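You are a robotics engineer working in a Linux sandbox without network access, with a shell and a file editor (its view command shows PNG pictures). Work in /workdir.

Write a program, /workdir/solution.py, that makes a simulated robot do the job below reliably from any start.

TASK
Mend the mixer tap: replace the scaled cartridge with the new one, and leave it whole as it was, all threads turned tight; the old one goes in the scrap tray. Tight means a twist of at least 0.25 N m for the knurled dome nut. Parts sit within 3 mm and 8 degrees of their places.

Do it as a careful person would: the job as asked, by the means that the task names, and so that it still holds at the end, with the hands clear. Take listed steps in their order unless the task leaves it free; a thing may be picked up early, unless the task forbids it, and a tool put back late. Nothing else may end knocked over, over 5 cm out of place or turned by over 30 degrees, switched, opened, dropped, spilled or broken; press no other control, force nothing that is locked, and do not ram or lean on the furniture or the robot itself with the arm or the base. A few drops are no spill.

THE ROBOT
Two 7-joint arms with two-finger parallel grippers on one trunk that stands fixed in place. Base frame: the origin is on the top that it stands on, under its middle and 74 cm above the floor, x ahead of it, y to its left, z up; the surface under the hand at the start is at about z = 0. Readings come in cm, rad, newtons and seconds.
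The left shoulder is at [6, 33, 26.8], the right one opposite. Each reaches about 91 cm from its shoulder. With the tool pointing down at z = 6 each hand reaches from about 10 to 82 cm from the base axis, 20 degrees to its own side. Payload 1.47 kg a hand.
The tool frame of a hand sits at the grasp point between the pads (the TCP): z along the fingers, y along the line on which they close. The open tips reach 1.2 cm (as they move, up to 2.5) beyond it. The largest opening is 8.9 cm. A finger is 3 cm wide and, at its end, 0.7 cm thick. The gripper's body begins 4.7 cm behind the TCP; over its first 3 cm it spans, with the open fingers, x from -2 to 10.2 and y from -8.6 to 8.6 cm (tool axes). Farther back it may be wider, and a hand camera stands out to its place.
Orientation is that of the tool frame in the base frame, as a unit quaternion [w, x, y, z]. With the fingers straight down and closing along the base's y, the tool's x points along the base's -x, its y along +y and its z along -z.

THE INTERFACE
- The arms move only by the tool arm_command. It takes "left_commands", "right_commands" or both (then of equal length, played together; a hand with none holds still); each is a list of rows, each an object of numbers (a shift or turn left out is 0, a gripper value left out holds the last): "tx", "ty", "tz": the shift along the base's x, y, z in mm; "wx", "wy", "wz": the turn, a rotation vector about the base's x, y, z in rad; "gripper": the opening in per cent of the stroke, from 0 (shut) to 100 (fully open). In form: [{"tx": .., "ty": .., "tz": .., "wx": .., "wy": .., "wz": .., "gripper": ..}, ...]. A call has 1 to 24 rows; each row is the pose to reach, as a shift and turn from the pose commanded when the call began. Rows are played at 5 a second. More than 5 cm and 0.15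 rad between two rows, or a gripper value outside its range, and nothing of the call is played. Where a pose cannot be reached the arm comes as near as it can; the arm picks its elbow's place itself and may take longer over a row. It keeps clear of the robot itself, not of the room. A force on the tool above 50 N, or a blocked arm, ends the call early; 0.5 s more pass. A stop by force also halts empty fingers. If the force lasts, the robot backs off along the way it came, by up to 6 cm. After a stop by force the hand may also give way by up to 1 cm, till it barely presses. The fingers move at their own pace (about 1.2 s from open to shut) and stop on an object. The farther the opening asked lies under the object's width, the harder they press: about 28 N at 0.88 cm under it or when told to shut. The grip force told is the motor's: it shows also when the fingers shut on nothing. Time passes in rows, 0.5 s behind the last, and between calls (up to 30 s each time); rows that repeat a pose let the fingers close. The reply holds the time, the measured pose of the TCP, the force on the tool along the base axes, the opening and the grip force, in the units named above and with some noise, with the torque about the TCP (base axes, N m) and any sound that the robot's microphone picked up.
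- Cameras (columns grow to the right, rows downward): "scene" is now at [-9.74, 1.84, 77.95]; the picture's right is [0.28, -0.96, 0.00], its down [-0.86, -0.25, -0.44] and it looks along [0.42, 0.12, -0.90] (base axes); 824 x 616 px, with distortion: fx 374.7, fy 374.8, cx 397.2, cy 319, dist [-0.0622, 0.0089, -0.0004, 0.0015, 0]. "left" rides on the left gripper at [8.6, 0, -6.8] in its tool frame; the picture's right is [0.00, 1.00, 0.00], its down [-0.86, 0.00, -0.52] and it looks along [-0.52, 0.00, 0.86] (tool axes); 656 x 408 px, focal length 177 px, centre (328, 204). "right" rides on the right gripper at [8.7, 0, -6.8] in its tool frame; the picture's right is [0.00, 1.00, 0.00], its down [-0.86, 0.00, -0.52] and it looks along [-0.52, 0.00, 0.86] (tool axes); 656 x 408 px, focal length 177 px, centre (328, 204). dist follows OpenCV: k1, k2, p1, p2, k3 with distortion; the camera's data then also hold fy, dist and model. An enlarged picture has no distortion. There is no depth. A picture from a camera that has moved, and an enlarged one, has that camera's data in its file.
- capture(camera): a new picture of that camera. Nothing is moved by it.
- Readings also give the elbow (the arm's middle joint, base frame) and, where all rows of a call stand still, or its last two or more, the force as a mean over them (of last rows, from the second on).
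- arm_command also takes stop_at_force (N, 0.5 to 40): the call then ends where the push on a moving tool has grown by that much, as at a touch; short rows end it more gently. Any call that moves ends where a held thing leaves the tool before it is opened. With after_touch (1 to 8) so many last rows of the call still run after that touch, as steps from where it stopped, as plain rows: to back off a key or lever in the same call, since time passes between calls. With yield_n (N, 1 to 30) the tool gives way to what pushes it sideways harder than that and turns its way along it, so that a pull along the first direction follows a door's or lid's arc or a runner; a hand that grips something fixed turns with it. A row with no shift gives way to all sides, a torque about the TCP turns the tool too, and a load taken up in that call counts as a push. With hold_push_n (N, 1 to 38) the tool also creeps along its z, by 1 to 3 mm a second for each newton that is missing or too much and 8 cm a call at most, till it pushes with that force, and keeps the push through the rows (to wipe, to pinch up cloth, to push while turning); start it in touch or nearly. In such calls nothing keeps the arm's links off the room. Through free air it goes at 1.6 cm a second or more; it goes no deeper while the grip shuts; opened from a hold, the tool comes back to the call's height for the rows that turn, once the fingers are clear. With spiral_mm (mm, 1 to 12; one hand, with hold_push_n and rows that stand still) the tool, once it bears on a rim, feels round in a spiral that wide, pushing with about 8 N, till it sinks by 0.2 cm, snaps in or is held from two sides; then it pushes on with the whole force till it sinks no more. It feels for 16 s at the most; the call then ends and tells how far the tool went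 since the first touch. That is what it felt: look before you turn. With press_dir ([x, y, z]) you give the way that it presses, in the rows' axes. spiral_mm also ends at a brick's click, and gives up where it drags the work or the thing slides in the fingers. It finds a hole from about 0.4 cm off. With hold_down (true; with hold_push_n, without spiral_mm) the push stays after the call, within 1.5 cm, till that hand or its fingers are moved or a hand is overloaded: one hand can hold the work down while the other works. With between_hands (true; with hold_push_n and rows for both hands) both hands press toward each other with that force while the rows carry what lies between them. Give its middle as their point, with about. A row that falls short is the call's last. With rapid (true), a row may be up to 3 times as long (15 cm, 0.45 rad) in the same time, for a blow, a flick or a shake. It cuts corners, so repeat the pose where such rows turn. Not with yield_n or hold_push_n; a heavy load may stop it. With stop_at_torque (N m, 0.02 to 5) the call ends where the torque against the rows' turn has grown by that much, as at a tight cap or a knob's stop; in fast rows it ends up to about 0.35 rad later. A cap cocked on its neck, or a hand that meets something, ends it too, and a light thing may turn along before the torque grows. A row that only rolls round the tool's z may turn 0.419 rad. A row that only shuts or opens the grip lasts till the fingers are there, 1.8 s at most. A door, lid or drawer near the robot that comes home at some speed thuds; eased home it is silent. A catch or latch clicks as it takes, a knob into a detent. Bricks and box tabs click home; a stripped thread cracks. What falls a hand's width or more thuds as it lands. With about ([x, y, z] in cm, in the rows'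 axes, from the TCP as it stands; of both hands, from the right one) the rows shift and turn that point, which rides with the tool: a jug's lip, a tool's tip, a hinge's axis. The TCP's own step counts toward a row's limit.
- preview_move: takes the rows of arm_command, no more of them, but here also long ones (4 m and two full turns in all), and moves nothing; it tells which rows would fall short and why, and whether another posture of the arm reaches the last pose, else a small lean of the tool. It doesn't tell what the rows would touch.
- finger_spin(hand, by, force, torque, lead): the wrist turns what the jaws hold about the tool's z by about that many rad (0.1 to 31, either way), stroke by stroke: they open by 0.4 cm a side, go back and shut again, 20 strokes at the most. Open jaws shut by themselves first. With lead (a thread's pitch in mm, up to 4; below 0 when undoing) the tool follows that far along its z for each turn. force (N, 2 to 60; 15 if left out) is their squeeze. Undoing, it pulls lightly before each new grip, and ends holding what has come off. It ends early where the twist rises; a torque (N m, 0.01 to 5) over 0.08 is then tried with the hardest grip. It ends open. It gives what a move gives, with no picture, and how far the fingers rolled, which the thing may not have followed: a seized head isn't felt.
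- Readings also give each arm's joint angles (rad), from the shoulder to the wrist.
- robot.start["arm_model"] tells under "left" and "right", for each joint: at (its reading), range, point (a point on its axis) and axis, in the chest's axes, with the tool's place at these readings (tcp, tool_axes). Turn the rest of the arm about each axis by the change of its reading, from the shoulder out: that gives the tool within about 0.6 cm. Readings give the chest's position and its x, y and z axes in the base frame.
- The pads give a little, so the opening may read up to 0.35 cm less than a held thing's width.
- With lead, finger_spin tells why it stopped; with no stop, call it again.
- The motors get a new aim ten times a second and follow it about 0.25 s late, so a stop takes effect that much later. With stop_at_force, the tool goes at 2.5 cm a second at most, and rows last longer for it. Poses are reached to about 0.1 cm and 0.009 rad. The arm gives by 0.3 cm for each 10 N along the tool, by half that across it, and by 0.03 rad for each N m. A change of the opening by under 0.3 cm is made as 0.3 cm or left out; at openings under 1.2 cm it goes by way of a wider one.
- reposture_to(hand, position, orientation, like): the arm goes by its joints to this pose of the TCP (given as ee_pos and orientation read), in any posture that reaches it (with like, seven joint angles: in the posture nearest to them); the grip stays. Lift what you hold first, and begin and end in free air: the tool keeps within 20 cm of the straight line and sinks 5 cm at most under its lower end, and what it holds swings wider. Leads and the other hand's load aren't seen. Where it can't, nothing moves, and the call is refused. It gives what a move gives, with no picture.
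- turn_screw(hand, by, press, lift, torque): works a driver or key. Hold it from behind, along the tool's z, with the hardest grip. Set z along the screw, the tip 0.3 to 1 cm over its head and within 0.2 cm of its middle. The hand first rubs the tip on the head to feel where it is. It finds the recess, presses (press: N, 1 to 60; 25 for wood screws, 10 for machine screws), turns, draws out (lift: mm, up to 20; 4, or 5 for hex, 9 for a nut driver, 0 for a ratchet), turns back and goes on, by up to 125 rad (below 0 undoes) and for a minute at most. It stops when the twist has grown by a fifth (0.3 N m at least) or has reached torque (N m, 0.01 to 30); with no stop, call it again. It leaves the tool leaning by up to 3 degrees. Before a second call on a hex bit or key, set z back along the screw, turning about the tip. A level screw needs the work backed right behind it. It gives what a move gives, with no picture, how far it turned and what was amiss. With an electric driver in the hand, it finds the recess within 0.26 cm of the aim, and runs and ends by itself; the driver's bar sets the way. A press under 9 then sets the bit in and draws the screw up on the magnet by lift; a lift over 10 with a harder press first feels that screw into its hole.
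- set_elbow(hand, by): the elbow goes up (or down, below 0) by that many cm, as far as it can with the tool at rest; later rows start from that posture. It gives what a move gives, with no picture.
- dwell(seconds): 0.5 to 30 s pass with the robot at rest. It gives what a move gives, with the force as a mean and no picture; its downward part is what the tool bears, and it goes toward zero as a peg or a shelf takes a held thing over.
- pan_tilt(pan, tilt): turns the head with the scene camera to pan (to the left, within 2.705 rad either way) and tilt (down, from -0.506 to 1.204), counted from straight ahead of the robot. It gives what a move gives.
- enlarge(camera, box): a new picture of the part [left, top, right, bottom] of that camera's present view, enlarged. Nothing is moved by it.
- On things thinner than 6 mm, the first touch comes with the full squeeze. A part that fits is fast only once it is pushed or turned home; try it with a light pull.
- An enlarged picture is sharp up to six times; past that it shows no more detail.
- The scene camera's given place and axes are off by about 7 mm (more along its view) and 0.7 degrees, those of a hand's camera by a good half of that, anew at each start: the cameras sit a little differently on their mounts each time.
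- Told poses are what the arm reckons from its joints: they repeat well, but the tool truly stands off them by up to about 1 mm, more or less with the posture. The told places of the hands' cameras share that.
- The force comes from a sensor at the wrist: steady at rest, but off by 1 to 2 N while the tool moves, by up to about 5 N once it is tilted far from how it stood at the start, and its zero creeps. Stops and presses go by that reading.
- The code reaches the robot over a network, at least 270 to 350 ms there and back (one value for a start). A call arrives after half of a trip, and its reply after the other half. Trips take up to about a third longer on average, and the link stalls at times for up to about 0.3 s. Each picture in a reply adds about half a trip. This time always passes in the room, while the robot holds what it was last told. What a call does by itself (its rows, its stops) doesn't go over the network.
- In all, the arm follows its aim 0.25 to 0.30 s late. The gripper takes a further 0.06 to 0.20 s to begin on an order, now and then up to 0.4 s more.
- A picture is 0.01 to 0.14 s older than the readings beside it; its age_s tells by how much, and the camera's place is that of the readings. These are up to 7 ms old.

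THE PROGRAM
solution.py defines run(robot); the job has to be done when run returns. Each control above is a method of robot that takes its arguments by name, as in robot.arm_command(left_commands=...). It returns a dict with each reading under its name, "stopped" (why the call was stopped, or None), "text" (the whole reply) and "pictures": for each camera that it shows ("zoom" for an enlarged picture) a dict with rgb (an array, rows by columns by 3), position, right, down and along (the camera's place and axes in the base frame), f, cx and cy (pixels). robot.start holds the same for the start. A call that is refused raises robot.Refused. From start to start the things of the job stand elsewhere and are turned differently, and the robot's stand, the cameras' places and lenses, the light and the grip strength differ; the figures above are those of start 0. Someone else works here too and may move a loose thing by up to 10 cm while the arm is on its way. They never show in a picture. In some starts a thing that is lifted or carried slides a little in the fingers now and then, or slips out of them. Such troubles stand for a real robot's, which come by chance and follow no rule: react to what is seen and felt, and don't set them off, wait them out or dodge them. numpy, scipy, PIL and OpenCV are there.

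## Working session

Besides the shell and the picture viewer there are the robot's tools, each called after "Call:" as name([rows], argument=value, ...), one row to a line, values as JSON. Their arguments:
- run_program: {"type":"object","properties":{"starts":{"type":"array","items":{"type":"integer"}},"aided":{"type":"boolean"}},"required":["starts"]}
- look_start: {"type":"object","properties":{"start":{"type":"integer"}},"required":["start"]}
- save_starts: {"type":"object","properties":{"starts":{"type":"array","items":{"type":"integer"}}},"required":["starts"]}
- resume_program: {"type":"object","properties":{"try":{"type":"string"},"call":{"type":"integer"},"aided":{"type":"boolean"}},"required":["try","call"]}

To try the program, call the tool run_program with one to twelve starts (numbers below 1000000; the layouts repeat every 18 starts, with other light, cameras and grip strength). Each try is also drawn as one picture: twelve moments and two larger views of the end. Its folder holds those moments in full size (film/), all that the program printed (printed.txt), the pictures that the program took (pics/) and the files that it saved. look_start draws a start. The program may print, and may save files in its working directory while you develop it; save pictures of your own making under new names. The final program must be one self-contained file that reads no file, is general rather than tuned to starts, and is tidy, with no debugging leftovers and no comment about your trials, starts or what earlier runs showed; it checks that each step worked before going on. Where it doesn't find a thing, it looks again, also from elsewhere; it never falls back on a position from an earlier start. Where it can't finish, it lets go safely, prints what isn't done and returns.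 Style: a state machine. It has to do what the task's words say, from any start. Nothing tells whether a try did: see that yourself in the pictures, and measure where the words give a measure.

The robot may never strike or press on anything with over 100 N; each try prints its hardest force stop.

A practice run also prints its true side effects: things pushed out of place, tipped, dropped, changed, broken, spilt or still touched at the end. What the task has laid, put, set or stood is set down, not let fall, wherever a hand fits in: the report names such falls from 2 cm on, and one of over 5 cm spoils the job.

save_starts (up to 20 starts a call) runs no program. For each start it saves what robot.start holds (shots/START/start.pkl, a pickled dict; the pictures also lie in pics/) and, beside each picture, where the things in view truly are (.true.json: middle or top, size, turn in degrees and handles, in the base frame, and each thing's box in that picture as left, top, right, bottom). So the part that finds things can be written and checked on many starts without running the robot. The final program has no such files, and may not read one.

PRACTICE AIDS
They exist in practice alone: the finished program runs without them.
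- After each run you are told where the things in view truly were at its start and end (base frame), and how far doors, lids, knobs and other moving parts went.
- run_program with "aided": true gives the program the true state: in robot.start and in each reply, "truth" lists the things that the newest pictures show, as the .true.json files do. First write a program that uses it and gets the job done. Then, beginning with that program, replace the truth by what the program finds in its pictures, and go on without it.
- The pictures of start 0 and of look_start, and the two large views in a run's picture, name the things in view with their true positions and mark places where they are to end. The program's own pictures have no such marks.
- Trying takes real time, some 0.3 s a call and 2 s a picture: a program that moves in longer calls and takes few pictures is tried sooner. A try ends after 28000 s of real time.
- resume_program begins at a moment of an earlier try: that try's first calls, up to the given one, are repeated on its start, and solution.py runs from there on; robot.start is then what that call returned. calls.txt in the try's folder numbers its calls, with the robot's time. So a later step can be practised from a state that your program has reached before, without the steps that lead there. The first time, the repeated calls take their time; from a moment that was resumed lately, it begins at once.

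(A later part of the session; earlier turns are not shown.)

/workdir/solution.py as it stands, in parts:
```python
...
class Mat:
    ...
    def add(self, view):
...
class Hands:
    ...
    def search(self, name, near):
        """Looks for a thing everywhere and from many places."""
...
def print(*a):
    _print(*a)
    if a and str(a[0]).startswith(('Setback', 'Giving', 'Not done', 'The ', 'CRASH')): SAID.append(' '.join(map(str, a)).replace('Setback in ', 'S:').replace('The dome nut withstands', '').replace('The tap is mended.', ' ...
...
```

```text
                                                                                                                                                                                                                                                                                                                                                                                                                                                                                                                                                                                                                                                                                                                                                                                                                                                                                                                                                                                                                                                                                                                                                                                                                                                                                                                                                                                                                                                                                                                                                                                                                                                                                                                                                                                                                                                                                                            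                                                                                                                                                                                                                                                                                                                                                                                                                                                                                                                                                                                                                                                              .
SUMMARY  0.53 N m. | OK

start 17: the program ran to its end; ended at 580 s after 314 calls; force stops 0; side effects: none; picture: runs/048_start17/film.png
truly, at the start (base frame, cm): new cartridge middle [22.4, -5.2, 3.3], turned -21.0 degrees; knurled dome nut middle [18.0, 10.0, 10.9], turned 0.0 degrees; tap lever middle [18.0, 6.5, 14.1], turned 0.0 degrees; scrap top [23.5, -18.8, 0.4], turned -57.0 degrees; leaflet middle [49.2, 2.0, 13.3], turned -94.0 degrees; scrap tray middle [23.5, -18.8, 1.5], turned -57.0 degrees
truly, at the end (base frame, cm): new cartridge middle [18.0, 9.9, 11.0], turned 0.0 degrees; knurled dome nut middle [18.0, 10.0, 10.9], turned 0.0 degrees; tap lever middle [18.0, 6.5, 14.1], turned -1.0 degrees; scaled cartridge middle [23.8, -19.0, 3.7], turned 19.0 degrees; scrap top [23.5, -18.8, 0.4], turned -57.0 degrees; scrap tray middle [23.5, -18.8, 1.5], turned -57.0 degrees; leaflet middle [49.2, 2.0, 13.3], turned -94.0 degrees
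                                                                                                                                                                                                                                                                                                                                                                                                                                                                                                                                                                                                                                                                                                                                                                                                                                                                                                                                                                                                                                                                                                                                                                                                                                                                                                                                                                                                                                                                                                                                                                                                                                                                                                                                                                                                                                                                                                                                                                                                                                                                                                                                                                                                                                                                                                                                                                                                                                                                                                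                                                                          .
SUMMARY  0.52 N m. | OK

start 15: the program ran to its end; ended at 612 s after 338 calls; force stops 0; side effects: none; picture: runs/048_start15/film.png
truly, at the start (base frame, cm): new cartridge middle [13.2, 18.5, 3.3], turned -140.0 degrees; knurled dome nut middle [26.9, 22.6, 10.9], turned -45.0 degrees; tap lever middle [24.4, 20.2, 14.1], turned -45.0 degrees; scrap top [14.4, -8.0, 0.4], turned -151.0 degrees; leaflet middle [48.8, 11.6, 13.3], turned -126.0 degrees
truly, at the end (base frame, cm): new cartridge middle [26.9, 22.7, 11.0], turned -45.0 degrees; knurled dome nut middle [26.9, 22.6, 10.9], turned -5.0 degrees; tap lever middle [24.4, 20.3, 14.1], turned -46.0 degrees; scaled cartridge middle [14.5, -8.0, 3.7], turned -78.0 degrees; scrap top [14.4, -8.0, 0.4], turned -151.0 degrees; scrap tray middle [14.4, -8.0, 1.5], turned -151.0 degrees; leaflet middle [48.8, 11.6, 13.3], turned -126.0 degrees
                                                                                                                                                                                                                                                                                                                                                                                                                                                                                                                                                                                                                                                                                                                                                                                                                                                                                                                                                                                                                                                                                                                                                                                                                                                                                                                                                                                                                       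                                                                                                                                                                                                                                                                                                                                                                                                                                                                                                                                                                                                                                                                                                                                                                                                                                                                                                                                                                                                                                                                                                                                                   .
SUMMARY  0.43 N m. | OK

start 16: the program ran to its end; ended at 590 s after 325 calls; force stops 0; side effects: none; picture: runs/048_start16/film.png
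truly, at the start (base frame, cm): new cartridge middle [3.1, 14.3, 3.3], turned 132.0 degrees; knurled dome nut middle [26.9, 15.6, 10.9], turned -45.0 degrees; tap lever middle [24.4, 13.1, 14.1], turned -45.0 degrees; scrap top [12.5, -4.6, 0.4], turned -130.0 degrees; leaflet middle [52.8, 0.1, 13.3], turned -150.0 degrees; scrap tray middle [12.5, -4.6, 1.5], turned -130.0 degrees
truly, at the end (base frame, cm): knurled dome nut middle [26.9, 15.6, 10.9], turned 58.0 degrees; tap lever middle [24.4, 13.1, 14.1], turned -45.0 degrees; scaled cartridge middle [12.7, -4.5, 3.7], turned -103.0 degrees; scrap top [12.5, -4.6, 0.4], turned -130.0 degrees; scrap tray middle [12.5, -4.6, 1.5], turned -130.0 degrees; leaflet middle [52.8, 0.1, 13.3], turned -150.0 degrees
                                                                                                                                                                                                                                                                                                                                                                                                                                                                                                                                                                                                                                                                                                                                                                                                                                                                                                                                                                                                                                                                                                                                                                                                                                                                                                                                                                                                                                                                                                                                                                                                                                                                              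                                                                                                                                                                                                                                                                                                                                                                                                                                                                                                                                                                                                                                                                                                                                                                                                                                                                                            .
SUMMARY  0.52 N m. | OK

start 344: the program ran to its end; ended at 639 s after 355 calls; force stops 0; side effects: none; picture: runs/048_start344/film.png
truly, at the start (base frame, cm): new cartridge middle [11.0, 1.2, 3.3], turned 122.0 degrees; knurled dome nut middle [18.0, 15.0, 10.9], turned 0.0 degrees; tap lever middle [18.0, 11.5, 14.1], turned 0.0 degrees; scrap top [18.8, -15.9, 0.4], turned -118.0 degrees; leaflet middle [49.8, 3.4, 13.3], turned -103.0 degrees; scrap tray middle [18.8, -15.9, 1.5], turned -118.0 degrees
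truly, at the end (base frame, cm): knurled dome nut middle [18.0, 15.0, 10.9], turned -70.0 degrees; tap lever middle [18.0, 11.5, 14.1], turned 1.0 degrees; scaled cartridge middle [19.7, -14.0, 3.7], turned -36.0 degrees; scrap top [18.8, -15.9, 0.4], turned -118.0 degrees; scrap tray middle [18.8, -15.9, 1.5], turned -118.0 degrees; leaflet middle [49.8, 3.4, 13.3], turned -103.0 degrees
                                                                                                                                                                                                                                                                                                                                                                                                                                                                                                                                                                                                                                                                                                                                                                                                                                                                                                                                                                                                                                                                                                                                                                                                                                                                                                                                                                                                                                                                                                                                                                                                                                                                                                                                                                                                                                                                                                                                                                                                                                                                                     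                                                                                                                                                                                                                                                                                                                                                                                                                                                                                     .
SUMMARY  0.44 N m. | OK

start 345: the program ran to its end; ended at 681 s after 374 calls; force stops 0; side effects: none; picture: runs/048_start345/film.png
truly, at the start (base frame, cm): new cartridge middle [15.7, 23.6, 3.3], turned -70.0 degrees; knurled dome nut middle [23.0, 15.0, 10.9], turned 0.0 degrees; tap lever middle [23.0, 11.5, 14.1], turned 0.0 degrees; scrap top [29.2, -13.9, 0.4], turned -87.0 degrees; leaflet middle [53.1, 4.7, 13.3], turned -69.0 degrees; scrap tray middle [29.2, -13.9, 1.5], turned -87.0 degrees
truly, at the end (base frame, cm): new cartridge middle [23.0, 15.0, 11.0], turned 0.0 degrees; knurled dome nut middle [23.0, 15.0, 10.9], turned 33.0 degrees; tap lever middle [23.0, 11.5, 14.1], turned 1.0 degrees; scaled cartridge middle [29.6, -13.9, 3.7], turned -51.0 degrees; scrap top [29.2, -13.9, 0.4], turned -87.0 degrees; scrap tray middle [29.2, -13.9, 1.5], turned -87.0 degrees; leaflet middle [53.1, 4.7, 13.3], turned -69.0 degrees
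                                                                                                                                                                                                                                                                                                                                                                                                                                                                                                                                                                                                                                                                                                                                                                                                                                                                                                                                                                                                                                                                                                                                                                                                                                                                                                                                                                                                                                                                                                                                                                                                                                                                                                                                                                                                                                                                                                                                                                                                                                                                                                                                                                                                                                                                                                                                                                                                                                                                                             .
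SUMMARY S:fitting the new cartridge: the new cartridge slipped out of the fingers. |  0.47 N m. | OK
```

```bash
cd /workdir; rm -rf dev/src_048; cp -r src dev/src_048; cat dev/f4.txt | cut -c1-330; cd dev; python slips.py 048 2>&1 | cut -c1-220
```

```text
1203 L15 FAIL [(('fit_lever', 'lever'), 'tilt', 90, 'tap', array([ 22.4, -21.6]), 'foot', 32.6, 'leaf', 7.8)] gap 4.9 sim 357 cpu 40 puts 12 sw 0.55 short 0 [('The dome nut withstands 0.50 N m.', 1), ('the lever slipped out of the fingers.', 1), ('there is no way to bring the lever to its place.', 6), ('setting the lever on; pre
1206 L0 FAIL [(('remove_nut', 'nut'), 'tilt', 90, 'tap', array([ 4.2, -4.1]), 'foot', 20.2, 'leaf', 11.8)] gap 6.0 sim 317 cpu 157 puts 3 sw 0.61 short 0 [('the dome nut slipped out of the fingers.', 1), ('the dome nut lies where no hand can get at it.', 7), ('setting the dome nut on; tightening the dome nut; setting the lever o
1210 L4 FAIL [(('remove_lever', 'lever'), 'tilt', 22, 'tap', array([6.9, 2.3]), 'foot', 37.0, 'leaf', 3.9)] gap 6.0 sim 424 cpu 72 puts 6 sw 0.74 short 0 [('the lever slipped out of the fingers.', 1), ('The dome nut withstands 0.50 N m.', 1), ('the lever lies where no hand can get at it.', 7), ('setting the lever on; pressing th
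1221 L15 FAIL [(('remove_nut', 'nut'), 'tilt', 180, 'tap', array([ 2.3, -4.8]), 'foot', 24.6, 'leaf', 13.0)] gap 4.8 sim 321 cpu 163 puts 3 sw 0.74 short 0 [('the dome nut slipped out of the fingers.', 1), ('the dome nut lies where no hand can get at it.', 7), ('setting the dome nut on; tightening the dome nut; setting the lever
1231 L7 FAIL [(('scrap_old', 'old'), 'tilt', 90, 'tap', array([ 2.8, -4.2]), 'foot', 30.9, 'leaf', 13.5)] gap 6.0 sim 269 cpu 259 puts 2 sw 0.67 short 0 [('the scaled cartridge slipped out of the fingers.', 1), ('the scaled cartridge lies where no hand can get at it.', 6), ('putting the scaled cartridge in the tray; fitting the 
topple 31 of 36
048_start201 120 knurled dome nut grip at [23.1 14.8 12.7] lost at [ 7.7 -6.5  3.1] dt 17.4 tap [23.0, 15.0] -> [('knu', (43.7, 0.9, 2.5), 124), ('knu', (44.2, -0.8, 2.6), 118)]
048_start208 96 tap lever grip at [18.  10.  15.1] lost at [15.   3.8 -4.2] dt 7.4 tap [18.0, 10.0] -> [('tap', (29.0, 16.0, 1.0), 22)]
048_start208 327 tap lever grip at [26.2 17.7  3.8] lost at [-0.  -0.   2.5] dt 1.7 tap [18.0, 10.0] -> [('tap', (28.6, 16.5, 1.7), 0), ('tap', (29.5, 15.9, 1.5), 8)]
048_start208 353 cartridge grip at [29.3 16.2  4. ] lost at [ 0.  -0.   3.2] dt 3.5 tap [18.0, 10.0] -> [('sca', (24.4, -11.9, 3.7), 0), ('new', (18.0, 10.0, 11.0), 0)]
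048_start208 378 cartridge grip at [29.9 15.6  4. ] lost at [ 1.7 -2.3  8. ] dt 4.9 tap [18.0, 10.0] -> [('sca', (24.4, -11.9, 3.7), 0), ('new', (18.0, 10.0, 11.0), 0)]
048_start336 170 cartridge grip at [ 27.8 -19.1   6.9] lost at [-0.1  0.5 10.7] dt 3.4 tap [23.0, -5.0] -> [('new', (23.0, -5.0, 12.7), 0), ('new', (23.4, -5.7, 17.0), 0)]
048_start336 232 knurled dome nut grip at [34.   8.9  2.6] lost at [ 0.  -0.   2.5] dt 1.7 tap [23.0, -5.0] -> [('knu', (34.3, 9.8, 1.3), 0), ('knu', (34.3, 9.7, 3.8), 0)]
048_start336 341 tap lever grip at [25.3 16.2  2.7] lost at [ 0.1 -4.5 10.1] dt 3.7 tap [23.0, -5.0] -> [('tap', (28.0, 13.0, 17.2), 90), ('tap', (28.0, 13.0, 17.3), 90)]
048_start336 376 tap lever grip at [21.8 16.1  3. ] lost at [ 4.1 -2.3  3.4] dt 28.4 tap [23.0, -5.0] -> [('tap', (24.5, 10.6, 2.2), 90), ('tap', (24.0, 10.2, 1.6), 90)]
048_start345 169 cartridge grip at [15.8 23.6  7. ] lost at [ 2.2 -2.3 12. ] dt 4.8 tap [23.0, 15.0] -> [('new', (41.9, -10.9, 11.4), 22), ('new', (42.1, -11.1, 6.9), 19)]
```

```bash
cd /workdir; cat src/a_geom.py; sed -n 1,388p src/d_vision.py
```

```text
"""Replace the cartridge of a mixer tap.

Lengths are in cm, angles in rad, forces in N. A pose is a 4 x 4 matrix in the
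base frame. The origin of a part lies on its axis, at its foot; the spout of the
tap and the handle of the lever point along their -y.
"""
import heapq
import itertools
from collections import Counter
from contextlib import suppress
from functools import cached_property, lru_cache, partial
from typing import NamedTuple

import cv2
import numpy as np
from scipy import ndimage
from scipy.optimize import least_squares
from scipy.spatial import ConvexHull
from scipy.spatial.transform import Rotation


class Setback(Exception):
    """A step did not work out; the job takes stock and tries again."""


class Impasse(Exception):
    """The job cannot go on."""


# ---------------------------------------------------------------- poses

def shift(x=0.0, y=0.0, z=0.0):
    pose = np.eye(4)
    pose[:3, 3] = x, y, z
    return pose


def turn(x=0.0, y=0.0, z=0.0):
    pose = np.eye(4)
    pose[:3, :3] = cv2.Rodrigues(np.array([x, y, z], float))[0]
    return pose


def standing(x, y, z=0.0, yaw=0.0):
    return shift(x, y, z) @ turn(z=yaw)


def inverse(pose):
    return np.linalg.inv(pose)


def carry(pose, points):
    return np.asarray(points, float) @ pose[:3, :3].T + pose[:3, 3]


def place_of(pose):
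    return pose[:3, 3].copy()


def rotvec_of(pose):
    return Rotation.from_matrix(pose[:3, :3]).as_rotvec()


def yaw_of(pose):
    return np.arctan2(pose[1, 0], pose[0, 0])


def tilt_of(pose):
    return np.arccos(np.clip(pose[2, 2], -1.0, 1.0))


def apart(a, b):
    """Distance and angle between two poses."""
    return np.linalg.norm(a[:3, 3] - b[:3, 3]), np.linalg.norm(rotvec_of(inverse(a) @ b))


def alike(a, b, distance, angle):
    return bool(np.less(apart(a, b), (distance, angle)).all())


def blend(a, b, share):
    pose = turn(*share * rotvec_of(b @ inverse(a))) @ a
    pose[:3, 3] = a[:3, 3] + share * (b[:3, 3] - a[:3, 3])
    return pose


def wrapped(angle, period=2 * np.pi):
    return (angle + period / 2) % period - period / 2


def unit(vectors):
    return vectors / np.maximum(np.linalg.norm(vectors, axis=-1, keepdims=True), 1e-9)


def straight(start, goal, step=3.0):
    """Poses on the way from one pose to another, short enough for rows."""
    distance, angle = apart(start, goal)
    count = int(max(1, np.ceil(distance / step - 0.01), np.ceil(angle / 0.13)))
    return [blend(start, goal, (i + 1) / count) for i in range(count)]


def cheapest(options):
    """The choices of some (cost, choice) pairs in the order of their costs; a cost of None rules one out."""
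    return [choice for _, choice in sorted((pair for pair in options if pair[0] is not None), key=lambda pair: pair[0])]


def cheapest_by_stages(options, *stages):
    """Like cheapest, with further costs of each choice that are worked out only as far as they matter."""
    heap = sorted((cost, number, 0, choice) for number, (cost, choice) in enumerate(options))
    while heap:
        cost, number, stage, choice = heapq.heappop(heap)
        if stage == len(stages):
            yield choice
        elif (more := stages[stage](choice)) is not None:
            heapq.heappush(heap, (cost + more, number, stage + 1, choice))


DOWN = turn(x=np.pi)


# ---------------------------------------------------------------- shapes

class Solid:
    """The convex hull of some points."""

    def __init__(self, points):
        self.corners = np.array(points, float)
        bounds = np.c_[np.r_[np.eye(3), -np.eye(3)], np.r_[-self.corners.max(0), self.corners.min(0)]]
        planes = np.unique(np.round(np.r_[ConvexHull(self.corners).equations, bounds], 5), axis=0)
        self.normals, self.offsets = planes[:, :3], planes[:, 3]

    def distance(self, points):
        """A lower bound of the distance from the surface; below 0 inside."""
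        return (points @ self.normals.T + self.offsets).max(-1)

    def entry(self, eye, points, skin=0.0):
        """The share of the way from the eye to each point at which the solid begins, else inf."""
        outside = self.normals @ eye + self.offsets + skin
        rate = (points - eye) @ self.normals.T
        share = -outside / np.where(np.abs(rate) < 1e-9, 1e-9, rate)
        enters = np.where(rate <= -1e-9, share, 0.0).max(1)
        leaves = np.where(rate > -1e-9, share, np.inf).min(1)
        return np.where(enters < leaves, enters, np.inf)


def circle(radius, z=0.0, count=32):
    angles = np.arange(count) * 2 * np.pi / count
    return np.c_[radius * np.cos(angles), radius * np.sin(angles), np.full(count, z)]


def lathe(*profile):
    return Solid(np.vstack([circle(radius, z) for radius, z in profile]))


def grid(xs, ys, zs):
    return np.array(list(itertools.product(xs, ys, zs)), float)


def block(xs, ys, zs):
    return Solid(grid(xs, ys, zs))


def beam(*sections):
    """A bar along y; each section is (y, half width, bottom, top)."""
    return Solid([(x, y, z) for y, half, bottom, top in sections for x in (-half, half) for z in (bottom, top)])


def ring(radius, z, x=0.0, y=0.0, count=36):
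    """A closed line whose sides touch a level circle."""
    corners = circle(radius / np.cos(np.pi / count), z, count) + [x, y, 0]
    return np.r_[corners, corners[:1]]


def frame_of(xs, ys, z):
    """A closed line round a level rectangle."""
    return [(xs[i], ys[j], z) for i, j in ((0, 0), (1, 0), (1, 1), (0, 1), (0, 0))]


class Shape:
    """A thing as solids, and what a camera sees of it: creases, round sides and spots of colour."""

    def __init__(self, solids, creases=(), barrels=(), spots=(), spacing=0.35, spot_depth=0.0, chrome=False):
        self.solids, self.barrels, self.spacing, self.chrome = list(solids), list(barrels), spacing, chrome
        self.creases, self.spots, self.spot_depth = list(creases), list(spots), spot_depth
        points, tangents = [np.zeros((0, 3))], [np.zeros((0, 3))]
        for line in self.creases:
            for a, b in zip(np.array(line[:-1], float), np.array(line[1:], float)):
                count = max(1, round(np.linalg.norm(b - a) / spacing))
                points.append(a + np.outer((np.arange(count) + 0.5) / count, b - a))
                tangents.append(np.tile(unit(b - a), (count, 1)))
        self.points, self.tangents = np.vstack(points), np.vstack(tangents)
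        self.corners = np.vstack([solid.corners for solid in self.solids])
        self.middle = (self.corners.min(0) + self.corners.max(0)) / 2
        self.radius = np.linalg.norm(self.corners - self.middle, axis=1).max()
        outline = np.r_[self.corners[::5], self.points[::6]]
        self.balls = np.c_[outline, np.zeros(len(outline))]

    def distance(self, points):
        return np.min([solid.distance(points) for solid in self.solids], axis=0)

    def outward(self, points):
        """The directions in which the surface faces near some points."""
        return unit(np.transpose([self.distance(points + step) - self.distance(points - step)
                                  for step in 0.12 * np.eye(3)]))

    def gap(self, points, radii, enough=6.0):
        """The least distance of some balls in the thing's own frame, as far as it is small."""
        near = np.linalg.norm(points - self.middle, axis=1) - radii < self.radius + enough
        return (self.distance(points[near]) - radii[near]).min(initial=enough) if near.any() else enough

    def grounded(self, pose):
        """A pose moved so that the thing touches level ground, with its middle over the origin."""
        return shift(*-carry(pose, self.middle)[:2], -carry(pose, self.corners)[:, 2].min()) @ pose

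    def hides(self, eye, points, depth=0.0):
        """Which points the thing hides from an eye, all in its own frame, if it is clear to some depth."""
        return np.any([solid.entry(eye, points, skin=0.04 + depth) < 1 for solid in self.solids], axis=0)

    def seen_spots(self, eye):
        return [(colour, points[~self.hides(eye, points, self.spot_depth)]) for colour, points in self.spots]

    def edges(self, eye):
        """Points and directions of the edges that an eye sees, all in the thing's own frame."""
        points, tangents = [self.points], [self.tangents]
        away, bearing = np.hypot(*eye[:2]), np.arctan2(eye[1], eye[0])
        for (radius, low, high), side in itertools.product(self.barrels, (-1, 1)):
            if away > 1.1 * radius:
                angle = bearing + side * np.arccos(radius / away)
                heights = np.arange(low + self.spacing / 2, high, self.spacing)
                points.append(np.array([(radius * np.cos(angle), radius * np.sin(angle), z) for z in heights]))
                tangents.append(np.tile([0.0, 0.0, 1.0], (len(heights), 1)))
        points, tangents = np.vstack(points), np.vstack(tangents)
        seen = ~self.hides(eye, points)
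        return points[seen], tangents[seen]


# ---------------------------------------------------------------- pictures

DIRECTIONS = 8


def ramp(values, zero, one):
    return np.clip((values - zero) / (one - zero), 0, 1)


def camera_pose(picture):
    pose = shift(*picture["position"])
    pose[:3, :3] = Rotation.from_matrix(np.c_[picture["right"], picture["down"], picture["along"]]).as_matrix()
    return pose


class View:
    """A picture with its camera."""

    def __init__(self, picture, correction=np.eye(4), told=None):
        self.rgb = picture["rgb"]
        self.told = camera_pose(picture) if told is None else told
        self.focal = np.array([picture["f"], picture.get("fy", picture["f"])], float)
        self.centre = np.array([picture["cx"], picture["cy"]]) - 0.5
        self.dist = np.array(picture.get("dist", np.zeros(5)), float)
        self.size = np.array(self.rgb.shape[1::-1])
        self.correct(correction)

    def correct(self, correction):
        """Moves the camera by what is known of the error of its mount."""
        self.camera = self.told @ correction
        self.eye = place_of(self.camera)

    def project(self, points):
        local = (np.asarray(points, float) - self.eye) @ self.camera[:3, :3]
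        flat = np.clip(local[..., :2] / np.maximum(local[..., 2:], 1e-3), -2.5, 2.5)
        square = flat[..., :1] ** 2 + flat[..., 1:] ** 2
        return self.centre + self.focal * flat * (1 + square * (self.dist[0] + square * self.dist[1]))

    def scale(self, point):
        """Pixels per cm at a point."""
        return self.focal[0] / max((point - self.eye) @ self.camera[:3, 2], 3.0)

    def shows(self, pixels, border=0):
        return ((pixels >= border) & (pixels <= self.size - 1 - border)).all(-1)

    def cells(self, points):
        """The rows and columns in which some points lie."""
        pixels = np.clip(self.project(points) + 0.5, 0, self.size - 1).astype(int)
        return pixels[..., 1], pixels[..., 0]

    def on_level(self, pixels, z):
        """Where the rays through some pixels meet a level plane."""
        seen = (np.asarray(pixels, float) - self.centre) / self.focal
        flat = seen
        for _ in range(5):
            square = (flat ** 2).sum(-1, keepdims=True)
            flat = seen / (1 + square * (self.dist[0] + square * self.dist[1]))
        rays = np.concatenate([flat, np.ones_like(flat[..., :1])], -1) @ self.camera[:3, :3].T
        return self.eye + rays * (z - self.eye[2]) / np.minimum(rays[..., 2:], -1e-3)

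    def sample(self, image, pixels):
        """Values of an image of this view's size at some pixels."""
        flat = np.asarray(pixels, np.float32).reshape(-1, 2)
        padded = np.r_[flat, np.zeros((-len(flat) % 512, 2), np.float32)].reshape(-1, 512, 2)
        values = cv2.remap(image, padded[..., 0], padded[..., 1], cv2.INTER_LINEAR, borderMode=cv2.BORDER_REPLICATE)
        return values.reshape((-1,) + image.shape[2:])[:len(flat)].reshape(np.shape(pixels)[:-1] + image.shape[2:])

    def normals(self, points, tangents):
        """The directions in the picture across some edges."""
        along = unit(self.project(points + 0.01 * tangents) - self.project(points))
        return along[..., ::-1] * [1, -1]

    @cached_property
    def colours(self):
        """How much each pixel has of each colour, with the green mat as the standard of light and tint."""
        red, green, blue = np.log(cv2.GaussianBlur(self.rgb, (0, 0), 0.8).astype(np.float32) + 6).transpose(2, 0, 1)
        leafy, warm = 2 * green - red - blue, red - blue
        mat = (leafy > 0.27) & (np.abs(warm) < 0.35)
        tint, level = (np.median(warm[mat]), np.median(green[mat])) if mat.mean() > 0.01 else (0.0, 4.6)
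        warm, light = warm - tint, green - level
        grassy = ramp(leafy, 0.16, 0.28) * ramp(np.abs(warm), 0.4, 0.25)
        ruddy = ramp(-leafy, 0.4, 0.7) * ramp(warm, 0.5, 0.8)
        navy = ramp(-warm, 0.08, 0.2) * ramp(-warm, 0.9, 0.7) * ramp(leafy, 0.25, 0.12) * ramp(light, 0.4, 0.1)
        ground, vivid = np.minimum(grassy + ruddy + navy, 1), ramp(-warm, 0.5, 0.8)
        return {"green": grassy, "red": ruddy, "navy": navy, "ground": ground, "blue": vivid,
                "bare": (1 - ground) * (1 - vivid), "lit": ramp(np.max([red, green, blue], axis=0) - level, -1.2, -0.8),
                "pale": ramp(np.abs(leafy), 0.22, 0.12) * ramp(np.abs(warm), 0.4, 0.25) * ramp(light, -0.3, 0.1),
                "dark": (1 - grassy) * ramp(light, 0.2, -0.2)}

    @cached_property
    def gradients(self):
        """The products of the picture's gradients, in units of a faint edge."""
        smooth = cv2.GaussianBlur(np.log(self.rgb.astype(np.float32) + 25), (0, 0), 1.0)
        across, down = cv2.Sobel(smooth, -1, 1, 0) / 8, cv2.Sobel(smooth, -1, 0, 1) / 8
        products = np.dstack([(across * across).sum(2), (across * down).sum(2), (down * down).sum(2)])
        return products / (0.02 + 2 * np.sqrt(np.median(products[..., 0] + products[..., 2]))) ** 2


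def contrast(products, normals):
    """How clear an edge across some normals is, from 0 to 1."""
    x, y = normals[..., 0], normals[..., 1]
    across = products[..., 0] * x * x + 2 * products[..., 1] * x * y + products[..., 2] * y * y
    along = products[..., 0] + products[..., 2] - across
    strength = np.maximum(np.sqrt(np.maximum(across, 0)) - 1.5 * np.sqrt(np.maximum(along, 0)), 0)
    return strength / (strength + 1)


def direction_of(normals):
    return np.round(np.arctan2(normals[..., 1], normals[..., 0]) / np.pi * DIRECTIONS).astype(int) % DIRECTIONS


def moved(pose, motion, frame):
    """A pose after a small shift and turn along the axes of a frame."""
    return frame @ shift(*motion[:3]) @ turn(*motion[3:]) @ inverse(frame) @ pose


class Trace:
    """The edges of a thing that a view should show, and what the picture has within some reach of them."""

    def __init__(self, view, shape, pose, hidden, reach):
        points, tangents = shape.edges(carry(inverse(pose), view.eye))
        placed = carry(pose, points)
        seen = view.shows(view.project(placed), 4) & ~hidden(view, placed)
< truncated lines 360-363 >
...= view.scale(carry(pose, shape.middle))
        self.noise = 2.0 + 0.03 * self.scale
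        self.half = int(np.clip(np.ceil(2 * reach * self.scale), 6, 240))
        self.ladder = 0.5 * np.arange(-self.half, self.half + 1)
        self.strength = np.zeros((0, len(self.ladder)))
        if seen.any():
            rungs = self.pixels[:, None] + self.ladder[:, None] * self.normals[:, None]
            self.strength = contrast(view.sample(view.gradients, rungs), self.normals[:, None])

    def offsets(self, pose):
        """How many pixels across themselves the edges move when the thing has another pose."""
        return ((self.view.project(carry(pose, self.points)) - self.pixels) * self.normals).sum(1)

    def agreement(self, offsets, slack):
        """The sum of the contrast met with each column of offsets."""
        width = max(1.0, 2 * slack * self.scale)
        near = ndimage.gaussian_filter1d(ndimage.maximum_filter1d(self.strength, 2 * int(width / 2) + 1), width / 2)
        rungs = np.clip(np.round(2 * offsets).astype(int) + self.half, 0, 2 * self.half)
        return np.take_along_axis(near, rungs, 1).sum(0)

    def nearest(self, offsets, slack):
        """The offsets and contrasts of the best edges near some offsets."""
        width = max(1.2, slack * self.scale)
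        crests = np.where(self.strength >= ndimage.maximum_filter1d(self.strength, 3), self.strength, 0)
        merit = crests * np.exp(-0.5 * ((self.ladder - offsets[:, None]) / width) ** 2)
        return self.ladder[merit.argmax(1)], merit.max(1)


class Fit:
    """The pose at which a shape's edges best match a view, and the share of them that is then met.

    The spread tells how far the first pose may be off, along and about the axes of a frame.
    """

    def __init__(self, shape, view, pose, spread, hidden, frame=None):
        frame = shift(*carry(pose, shape.middle)) if frame is None else frame
        spread = np.maximum(spread, 1e-4)
        prior, motion = np.diag(spread ** -2.0), np.zeros(6)
        draws = np.random.default_rng(0).normal(size=(6, 1500))
        reach = 2 * max(spread[:3].max(), spread[3:].max() * shape.radius, 0.05)
        while True:
            self.pose = moved(pose, motion, frame)
            trace = Trace(view, shape, self.pose, hidden, 1.5 * reach)
            self.count, self.support = len(trace.points), 0.0
            if self.count < 12:
                return
            if reach < 0.04:
                break
            rates = np.column_stack([trace.offsets(moved(pose, motion + step, frame)) / 1e-3
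                                     for step in 1e-3 * np.eye(6)])
            stiffness = rates.T @ rates / self.count / (trace.scale * reach / 2.5) ** 2
            steps = np.linalg.cholesky(np.linalg.inv(stiffness + prior)) @ draws
            merits = trace.agreement(rates @ steps, reach / 6) / self.count
            step = steps[:, np.argmax(merits - 0.002 * (((motion + steps.T) / spread) ** 2).sum(1))]
            for _ in range(2):
                targets, weights = trace.nearest(rates @ step, reach / 6)
                weighted = rates.T * (weights / trace.noise) ** 2
                step = np.linalg.solve(prior + weighted @ rates, weighted @ targets - prior @ motion)
            motion, reach = motion + step, reach / 2.5
        self.support = float(ramp(trace.nearest(np.zeros(self.count), 0.05)[1], 0.2, 0.5).mean())


def best_fit(shape, view, starts, spreads, hidden, merit, frame=None):
    """The best fit from some starts with the first spread, or with a wider one where that is clearly better."""
    best = max((Fit(shape, view, start, spreads[0], hidden, frame) for start in starts), key=merit)
    for spread in spreads[1:]:
        freer = Fit(shape, view, best.pose, spread, hidden, frame)
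        if merit(freer) > merit(best) + 0.06:
            best = freer
    return best


class Search:
    """Tries a shape at many places and turns in one view, by its colours and edges."""

    def __init__(self, view, shape, hidden):
        self.view, self.shape = view, shape
        columns, rows = np.meshgrid(*(np.arange(1.5, size, 4) for size in view.size))
        covered = hidden(view, view.on_level(np.c_[columns.ravel(), rows.ravel()], 1.5)).reshape(rows.shape)
        self.open = cv2.resize(1 - covered.astype(np.float32), tuple(view.size))
        self.open[[0, -1]] = self.open[:, [0, -1]] = 0
        self.colours = {colour: share * self.open for colour, share in view.colours.items()}
        angles = np.arange(DIRECTIONS) * np.pi / DIRECTIONS
        self.edges = np.float32([contrast(view.gradients, normal) for normal in np.c_[np.cos(angles), np.sin(angles)]])

    def widened_edges(self, pixels):
        width = 2 * int(min(pixels, 30)) + 1
        return np.array([cv2.dilate(each, np.ones((width, width), np.uint8)) for each in self.edges])

    def oddness(self, blur):
        """An image: above 0 where the shape's main colour shows unexplained, below 0 on the ground."""
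        colours = self.view.colours
        own = 2 * colours["blue"] if self.shape.spots[0][0] == "blue" else colours["bare"] * colours["lit"]
        odd = (own - colours["ground"]) * cv2.erode(self.open, np.ones((9, 9)))
        return cv2.GaussianBlur(odd, (0, 0), blur) * self.open

    def guesses(self, rests, places, step, count):
        """The most likely poses on some places that lie a step apart, as (score, pose)."""
        view, shape = self.view, self.shape
        span, height = 0.5 * shape.radius, min(0.5 * shape.middle[2], 2.0)
        inside, outside = (view.sample(self.colours[shape.spots[0][0]], view.project(places[:, None] + probes))
                           for probes in (grid(*[np.linspace(-span, span, 5)] * 2, [height]),
                                          circle(shape.radius + 1.5, height, 16)))
        votes = inside.mean(1) * (1 - outside.mean(1)) ** 4
        found = []
        while len(found) < count and votes.max(initial=0) > 0.03:
            distances = np.linalg.norm(places - places[votes.argmax()], axis=1)
            found.append(self.best_in(rests, places[distances < 0.6 * shape.radius + 1.0], step)[0])
            votes[distances < 0.6 * shape.radius + 0.5] = 0
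        return found

    def best_in(self, rests, places, step):
        """The best (score, pose) on some close places for each way of lying, the best first."""
        centre = places.mean(0)
        scale = self.view.scale(centre + self.shape.middle * [0, 0, 1])
        edges, found = self.widened_edges(max(1, round(0.6 * step * scale))) * self.open, []
        for rest in rests:
            pose, shifts = shift(*centre) @ rest, places - centre
            scores = self.outline(pose, shifts, edges) * self.tint(pose, shifts)
            found.append((scores.max(), shift(*places[scores.argmax()]) @ rest))
        kinds = {}
        for score, pose in sorted(found, key=lambda guess: -guess[0]):
            kinds.setdefault(round(2 * tilt_of(pose)), (score, pose))
        return list(kinds.values())

    def mean(self, images, points, shifts, layers=0):
        """The mean of some images at some points, for each shift of them; it counts less where much is hidden."""
        rows, columns = self.view.cells(shifts[:, None] + points)
        return images[layers, rows, columns].sum(1) / np.maximum(self.open[rows, columns].sum(1), 0.6 * len(points))

    def outline(self, pose, shifts, edges):
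        """How well some edge images agree with the shape at some shifts from a pose, from 0 to 1."""
        points, tangents = self.shape.edges(carry(inverse(pose), self.view.eye))
        if len(points) < 8:
            return np.zeros(len(shifts))
        chosen = np.linspace(0, len(points) - 1, min(len(points), 70)).astype(int)
        points = carry(pose, points[chosen])
        layers = direction_of(self.view.normals(points, tangents[chosen] @ pose[:3, :3].T))
        return self.mean(edges, points, shifts, layers)

    def tint(self, pose, shifts=np.zeros((1, 3))):
        """How well the colours agree with the shape at some shifts from a pose, from 0 to 1."""
        eye = carry(inverse(pose), self.view.eye)
        spots = [(colour, carry(pose, each)) for colour, each in self.shape.seen_spots(eye)]
        if not len(spots[0][1]):
            return np.zeros(len(shifts))
        if all(colour != "green" for colour, _ in spots):
            spots.append(("ground", self.around(pose)))
        shares = np.array([self.mean(self.colours[colour][None], each, shifts) for colour, each in spots if len(each)])
        return np.sqrt(shares.mean(0) * (0.2 + 0.8 * shares.min(0)))

    def around(self, pose):
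        """Points on the ground that are seen just outside the shape."""
        pixels = self.view.project(carry(pose, self.shape.corners))
        outward = circle(1.0, count=14)[:, :2]
        rim = pixels[(pixels @ outward.T).argmax(0)] + 0.8 * self.view.scale(place_of(pose)) * outward
        return self.view.on_level(rim, 0.0)


WAYS = unit(np.array([way for way in itertools.product(range(-3, 4), repeat=3) if 3 in np.abs(way)], float))


@lru_cache
def aspects(shape, count=60, step=0.55):
    """What shows of a shape from each of the ways: the share of its usual area, and samples about its middle.

    These are points and normals of its surface, and points, tangents and normals of its edges.
    """
    skin = grid(*map(np.arange, shape.corners.min(0) - 0.2, shape.corners.max(0) + step, [step] * 3))
    skin = skin[np.abs(shape.distance(skin)) < step / 2]
    normals = shape.outward(skin)
    skin -= normals * shape.distance(skin)[:, None]
    areas, samples, shares = [], [], (np.arange(count) + 0.5) / count
    for way in WAYS:
        eye = shape.middle + 25 * way
        seen = np.cumsum(np.maximum(normals @ way, 0) * ~shape.hides(eye, skin))
        on_skin = np.searchsorted(seen, shares * seen[-1])
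        points, tangents = (each[(shares * len(each)).astype(int)] for each in shape.edges(eye))
        areas.append(4 * seen[-1] / len(skin))
        samples.append([skin[on_skin] - shape.middle, normals[on_skin], points - shape.middle, tangents,
                        shape.outward(points)])
    return np.array(areas), np.float32(samples)


class Swarm:
    """The pose of a part near a place, however it lies: many are tried in several views, and the best bettered."""

    STAGES = ((250, 0.6, 2), (80, 0.35, 3), (25, 0.18, 5), (10, 0.09, 8), (4, 0.04, 6))

    def __init__(self, name, searches, place):
        self.shape, self.searches, self.place = SHAPES[name], searches, place
        self.random, self.outline = np.random.default_rng(0), self.shape.balls[:, :3] - self.shape.middle
        points = place * [1, 1, 0] + grid(*[np.arange(-7, 7, 0.5)] * 2, np.arange(0.5, 19, 0.5))
        oddness = sum(each.oddness(0.5 * each.view.scale(place))[each.view.cells(points)] for each in searches)
        likely = points[np.argsort(-oddness)[:200]]
        turns = Rotation.random(15000, 0).as_matrix()
        touched = self.random.choice(self.outline, len(turns))[..., None]
        middles = self.random.choice(likely, len(turns)) - 0.7 * (turns @ touched)[..., 0]
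        self.blur(0.8)
        scores = self.scores(turns, middles)
        for count, slack, rounds in self.STAGES:
            order = np.argsort(-scores)
            kinds = np.c_[2 * turns[..., 2], 2 * turns[..., 1] * (name == "lever"), (middles - middles[order[0]]) / 3]
            kept = order[np.sort(np.unique(kinds[order].round(), axis=0, return_index=True)[1])[:count]]
            turns, middles = turns[kept], middles[kept]
            self.blur(slack)
            for _ in range(rounds):
                turns, middles, scores = self.bettered(turns, middles, slack)
        best = [scores.argmax()]
        self.pose = shift(*middles[best][0])
        self.pose[:3, :3] = turns[best]
        self.pose = self.pose @ shift(*-self.shape.middle)
        area, in_the_open, edges = self.agreement(turns[best], middles[best])[:, 0]
        self.merit = edges * ramp(area / max(in_the_open, 0.1), 0.1, 0.4) * (0.9 if self.shape.chrome else 1.15)

    def blur(self, slack):
        self.images = []
        for search in self.searches:
            pixels = slack * search.view.scale(self.place)
            edges = [cv2.GaussianBlur(each, (0, 0), max(0.5, pixels / 2)) for each in search.widened_edges(pixels)]
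            self.images.append((search.oddness(max(0.5, 0.6 * pixels)), np.array(edges)))

    def agreement(self, turns, middles):
        """For some poses: the odd area explained, the area in the open, and how clear the edges are.

        Chrome shows only where it mirrors what is above; elsewhere it looks like the ground.
        """
        (areas, samples), terms = aspects(self.shape), []
        for search, (oddness, edges) in zip(self.searches, self.images):
            view, towards = search.view, unit(search.view.eye - middles)[:, None]
            ways = (towards @ turns @ WAYS.T)[:, 0].argmax(1)
            skin, facing, points, tangents, sides = samples[ways].swapaxes(0, 1) @ turns.swapaxes(1, 2)
            mirrored = 2 * (facing * towards).sum(2) * facing[..., 2] - towards[..., 2]
            bright = np.maximum(ramp(mirrored, -0.15, 0.15), not self.shape.chrome)
            clear = np.maximum(ramp(sides[..., 2], -0.5, 0), not self.shape.chrome)
            cells, points = view.cells(skin + middles[:, None]), points + middles[:, None]
            contrasts = edges[(direction_of(view.normals(points, tangents)), *view.cells(points))]
            terms.append([areas[ways] * (bright * image[cells]).mean(1) for image in (oddness, search.open)]
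                         + [(clear * contrasts).mean(1) / np.maximum(clear.mean(1), 0.5)])
        return np.mean(terms, axis=0)

    def scores(self, turns, middles):
        area, _, edges = np.hstack([self.agreement(turns[first:first + 1000], middles[first:first + 1000])
                                    for first in range(0, len(turns), 1000)])
        lowest = (turns[:, 2] @ self.outline.T).min(1) + middles[:, 2]
        return area + edges + 0.3 * np.minimum(lowest + 0.2, 0)

    def bettered(self, turns, middles, slack):
        """Each pose replaced by the best of some near it, with its score."""
        count, tries = len(turns), int(np.clip(3000 / len(turns), 12, 120))
        sizes = slack * self.random.uniform(0.2, 1.5, (count, tries, 1)) * (np.arange(tries) > 0)[:, None]
        shifts, spins = (sizes * self.random.normal(size=(2, count, tries, 3))).reshape(2, -1, 3)
        variances = self.outline.var(0)
        spins = Rotation.from_rotvec(spins / np.sqrt(variances.sum() - variances)).as_matrix()
        turns, middles = np.repeat(turns, tries, axis=0) @ spins, np.repeat(middles, tries, axis=0) + shifts
        scores = self.scores(turns, middles)
        best = scores.reshape(count, tries).argmax(1) + tries * np.arange(count)
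        return turns[best], middles[best], scores[best]
```

```bash
cd /workdir; ls; cat dev/build.sh; wc -l src/*.py; diff -r src dev/src_048 && echo same
```

```text
dev
pics
runs
shots
solution.py
src
start0
#!/bin/sh
# build.sh [extra dev files...]
cd /workdir; cat src/*.py "$@" > solution.py; python -m py_compile solution.py && rm -rf __pycache__
   234 src/a_geom.py
   277 src/b_arm.py
   115 src/c_parts.py
   428 src/d_vision.py
   400 src/e_plan.py
   170 src/f_eyes.py
   482 src/g_hands.py
   263 src/h_job.py
  2369 total
same
```

```bash
cd /workdir; dev/build.sh; cat > dev/lint.py <<'E'
import ast,re,sys
src=open('/workdir/solution.py').read()
t=ast.parse(src)
names={}
for n in ast.walk(t):
    if isinstance(n,(ast.FunctionDef,ast.ClassDef)): names[n.name]=n.lineno
for n in t.body:
    if isinstance(n,ast.Assign):
        for tg in n.targets:
            for x in ast.walk(tg):
                if isinstance(x,ast.Name): names[x.id]=n.lineno
    if isinstance(n,(ast.Import,ast.ImportFrom)):
        for a in n.names: names[a.asname or a.name]=n.lineno
for k,l in names.items():
    c=len(re.findall(r'\b'+re.escape(k)+r'\b',src))
    if c<2 and not k.startswith('__'): print('unused',k,l)
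# duplicates at top level
seen={}
for n in t.body:
    ks=[]
    if isinstance(n,(ast.FunctionDef,ast.ClassDef)): ks=[n.name]
    if isinstance(n,ast.Assign): ks=[x.id for tg in n.targets for x in ast.walk(tg) if isinstance(x,ast.Name)]
    if isinstance(n,(ast.Import,ast.ImportFrom)): ks=[a.asname or a.name for a in n.names]
    for k in ks:
        if k in seen: print('dup',k,seen[k],n.lineno)
        seen[k]=n.lineno
# unused locals / params
for f in ast.walk(t):
    if isinstance(f,ast.FunctionDef):
        st={};ld=set()
        for x in ast.walk(f):
            if isinstance(x,ast.Name):
                if isinstance(x.ctx,ast.Store): st[x.id]=x.lineno
                else: ld.add(x.id)
        for a in f.args.args+f.args.kwonlyargs: st[a.arg]=f.lineno
        for k,l in st.items():
            if k not in ld and k not in('_','self','cls'): print('local',f.name,k,l)
# attributes stored never loaded
st={};ld=set()
for x in ast.walk(t):
    if isinstance(x,ast.Attribute):
        if isinstance(x.ctx,ast.Store): st[x.attr]=x.lineno
        else: ld.add(x.attr)
for k,l in st.items():
    if k not in ld: print('attr',k,l)
for i,l in enumerate(src.split('\n'),1):
    if len(l)>120: print('long',i,len(l))
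    if l!=l.rstrip(): print('trail',i)
    if re.search(r'\bopen\(|truth|pickle|imwrite|\.save\(|TODO|debug|trial|start \d|earlier run',l): print('word',i,l.strip())
E
python dev/lint.py; wc solution.py
```

```text
dup SHAPES 609 611
dup GRIPS 1091 1097
word 1608 def misses(trial):
word 1610 trace.view.correct(shift(*trial[:3]) @ turn(*trial[3:6]))
word 1611 return np.concatenate([(trace.offsets(first @ standing(*trial[6:])) - targets) * weights * 4 / trace.noise
word 1612 for trace, (targets, weights) in zip(traces, matches)] + [trial / spread])
  2369  13922 120700 solution.py
```

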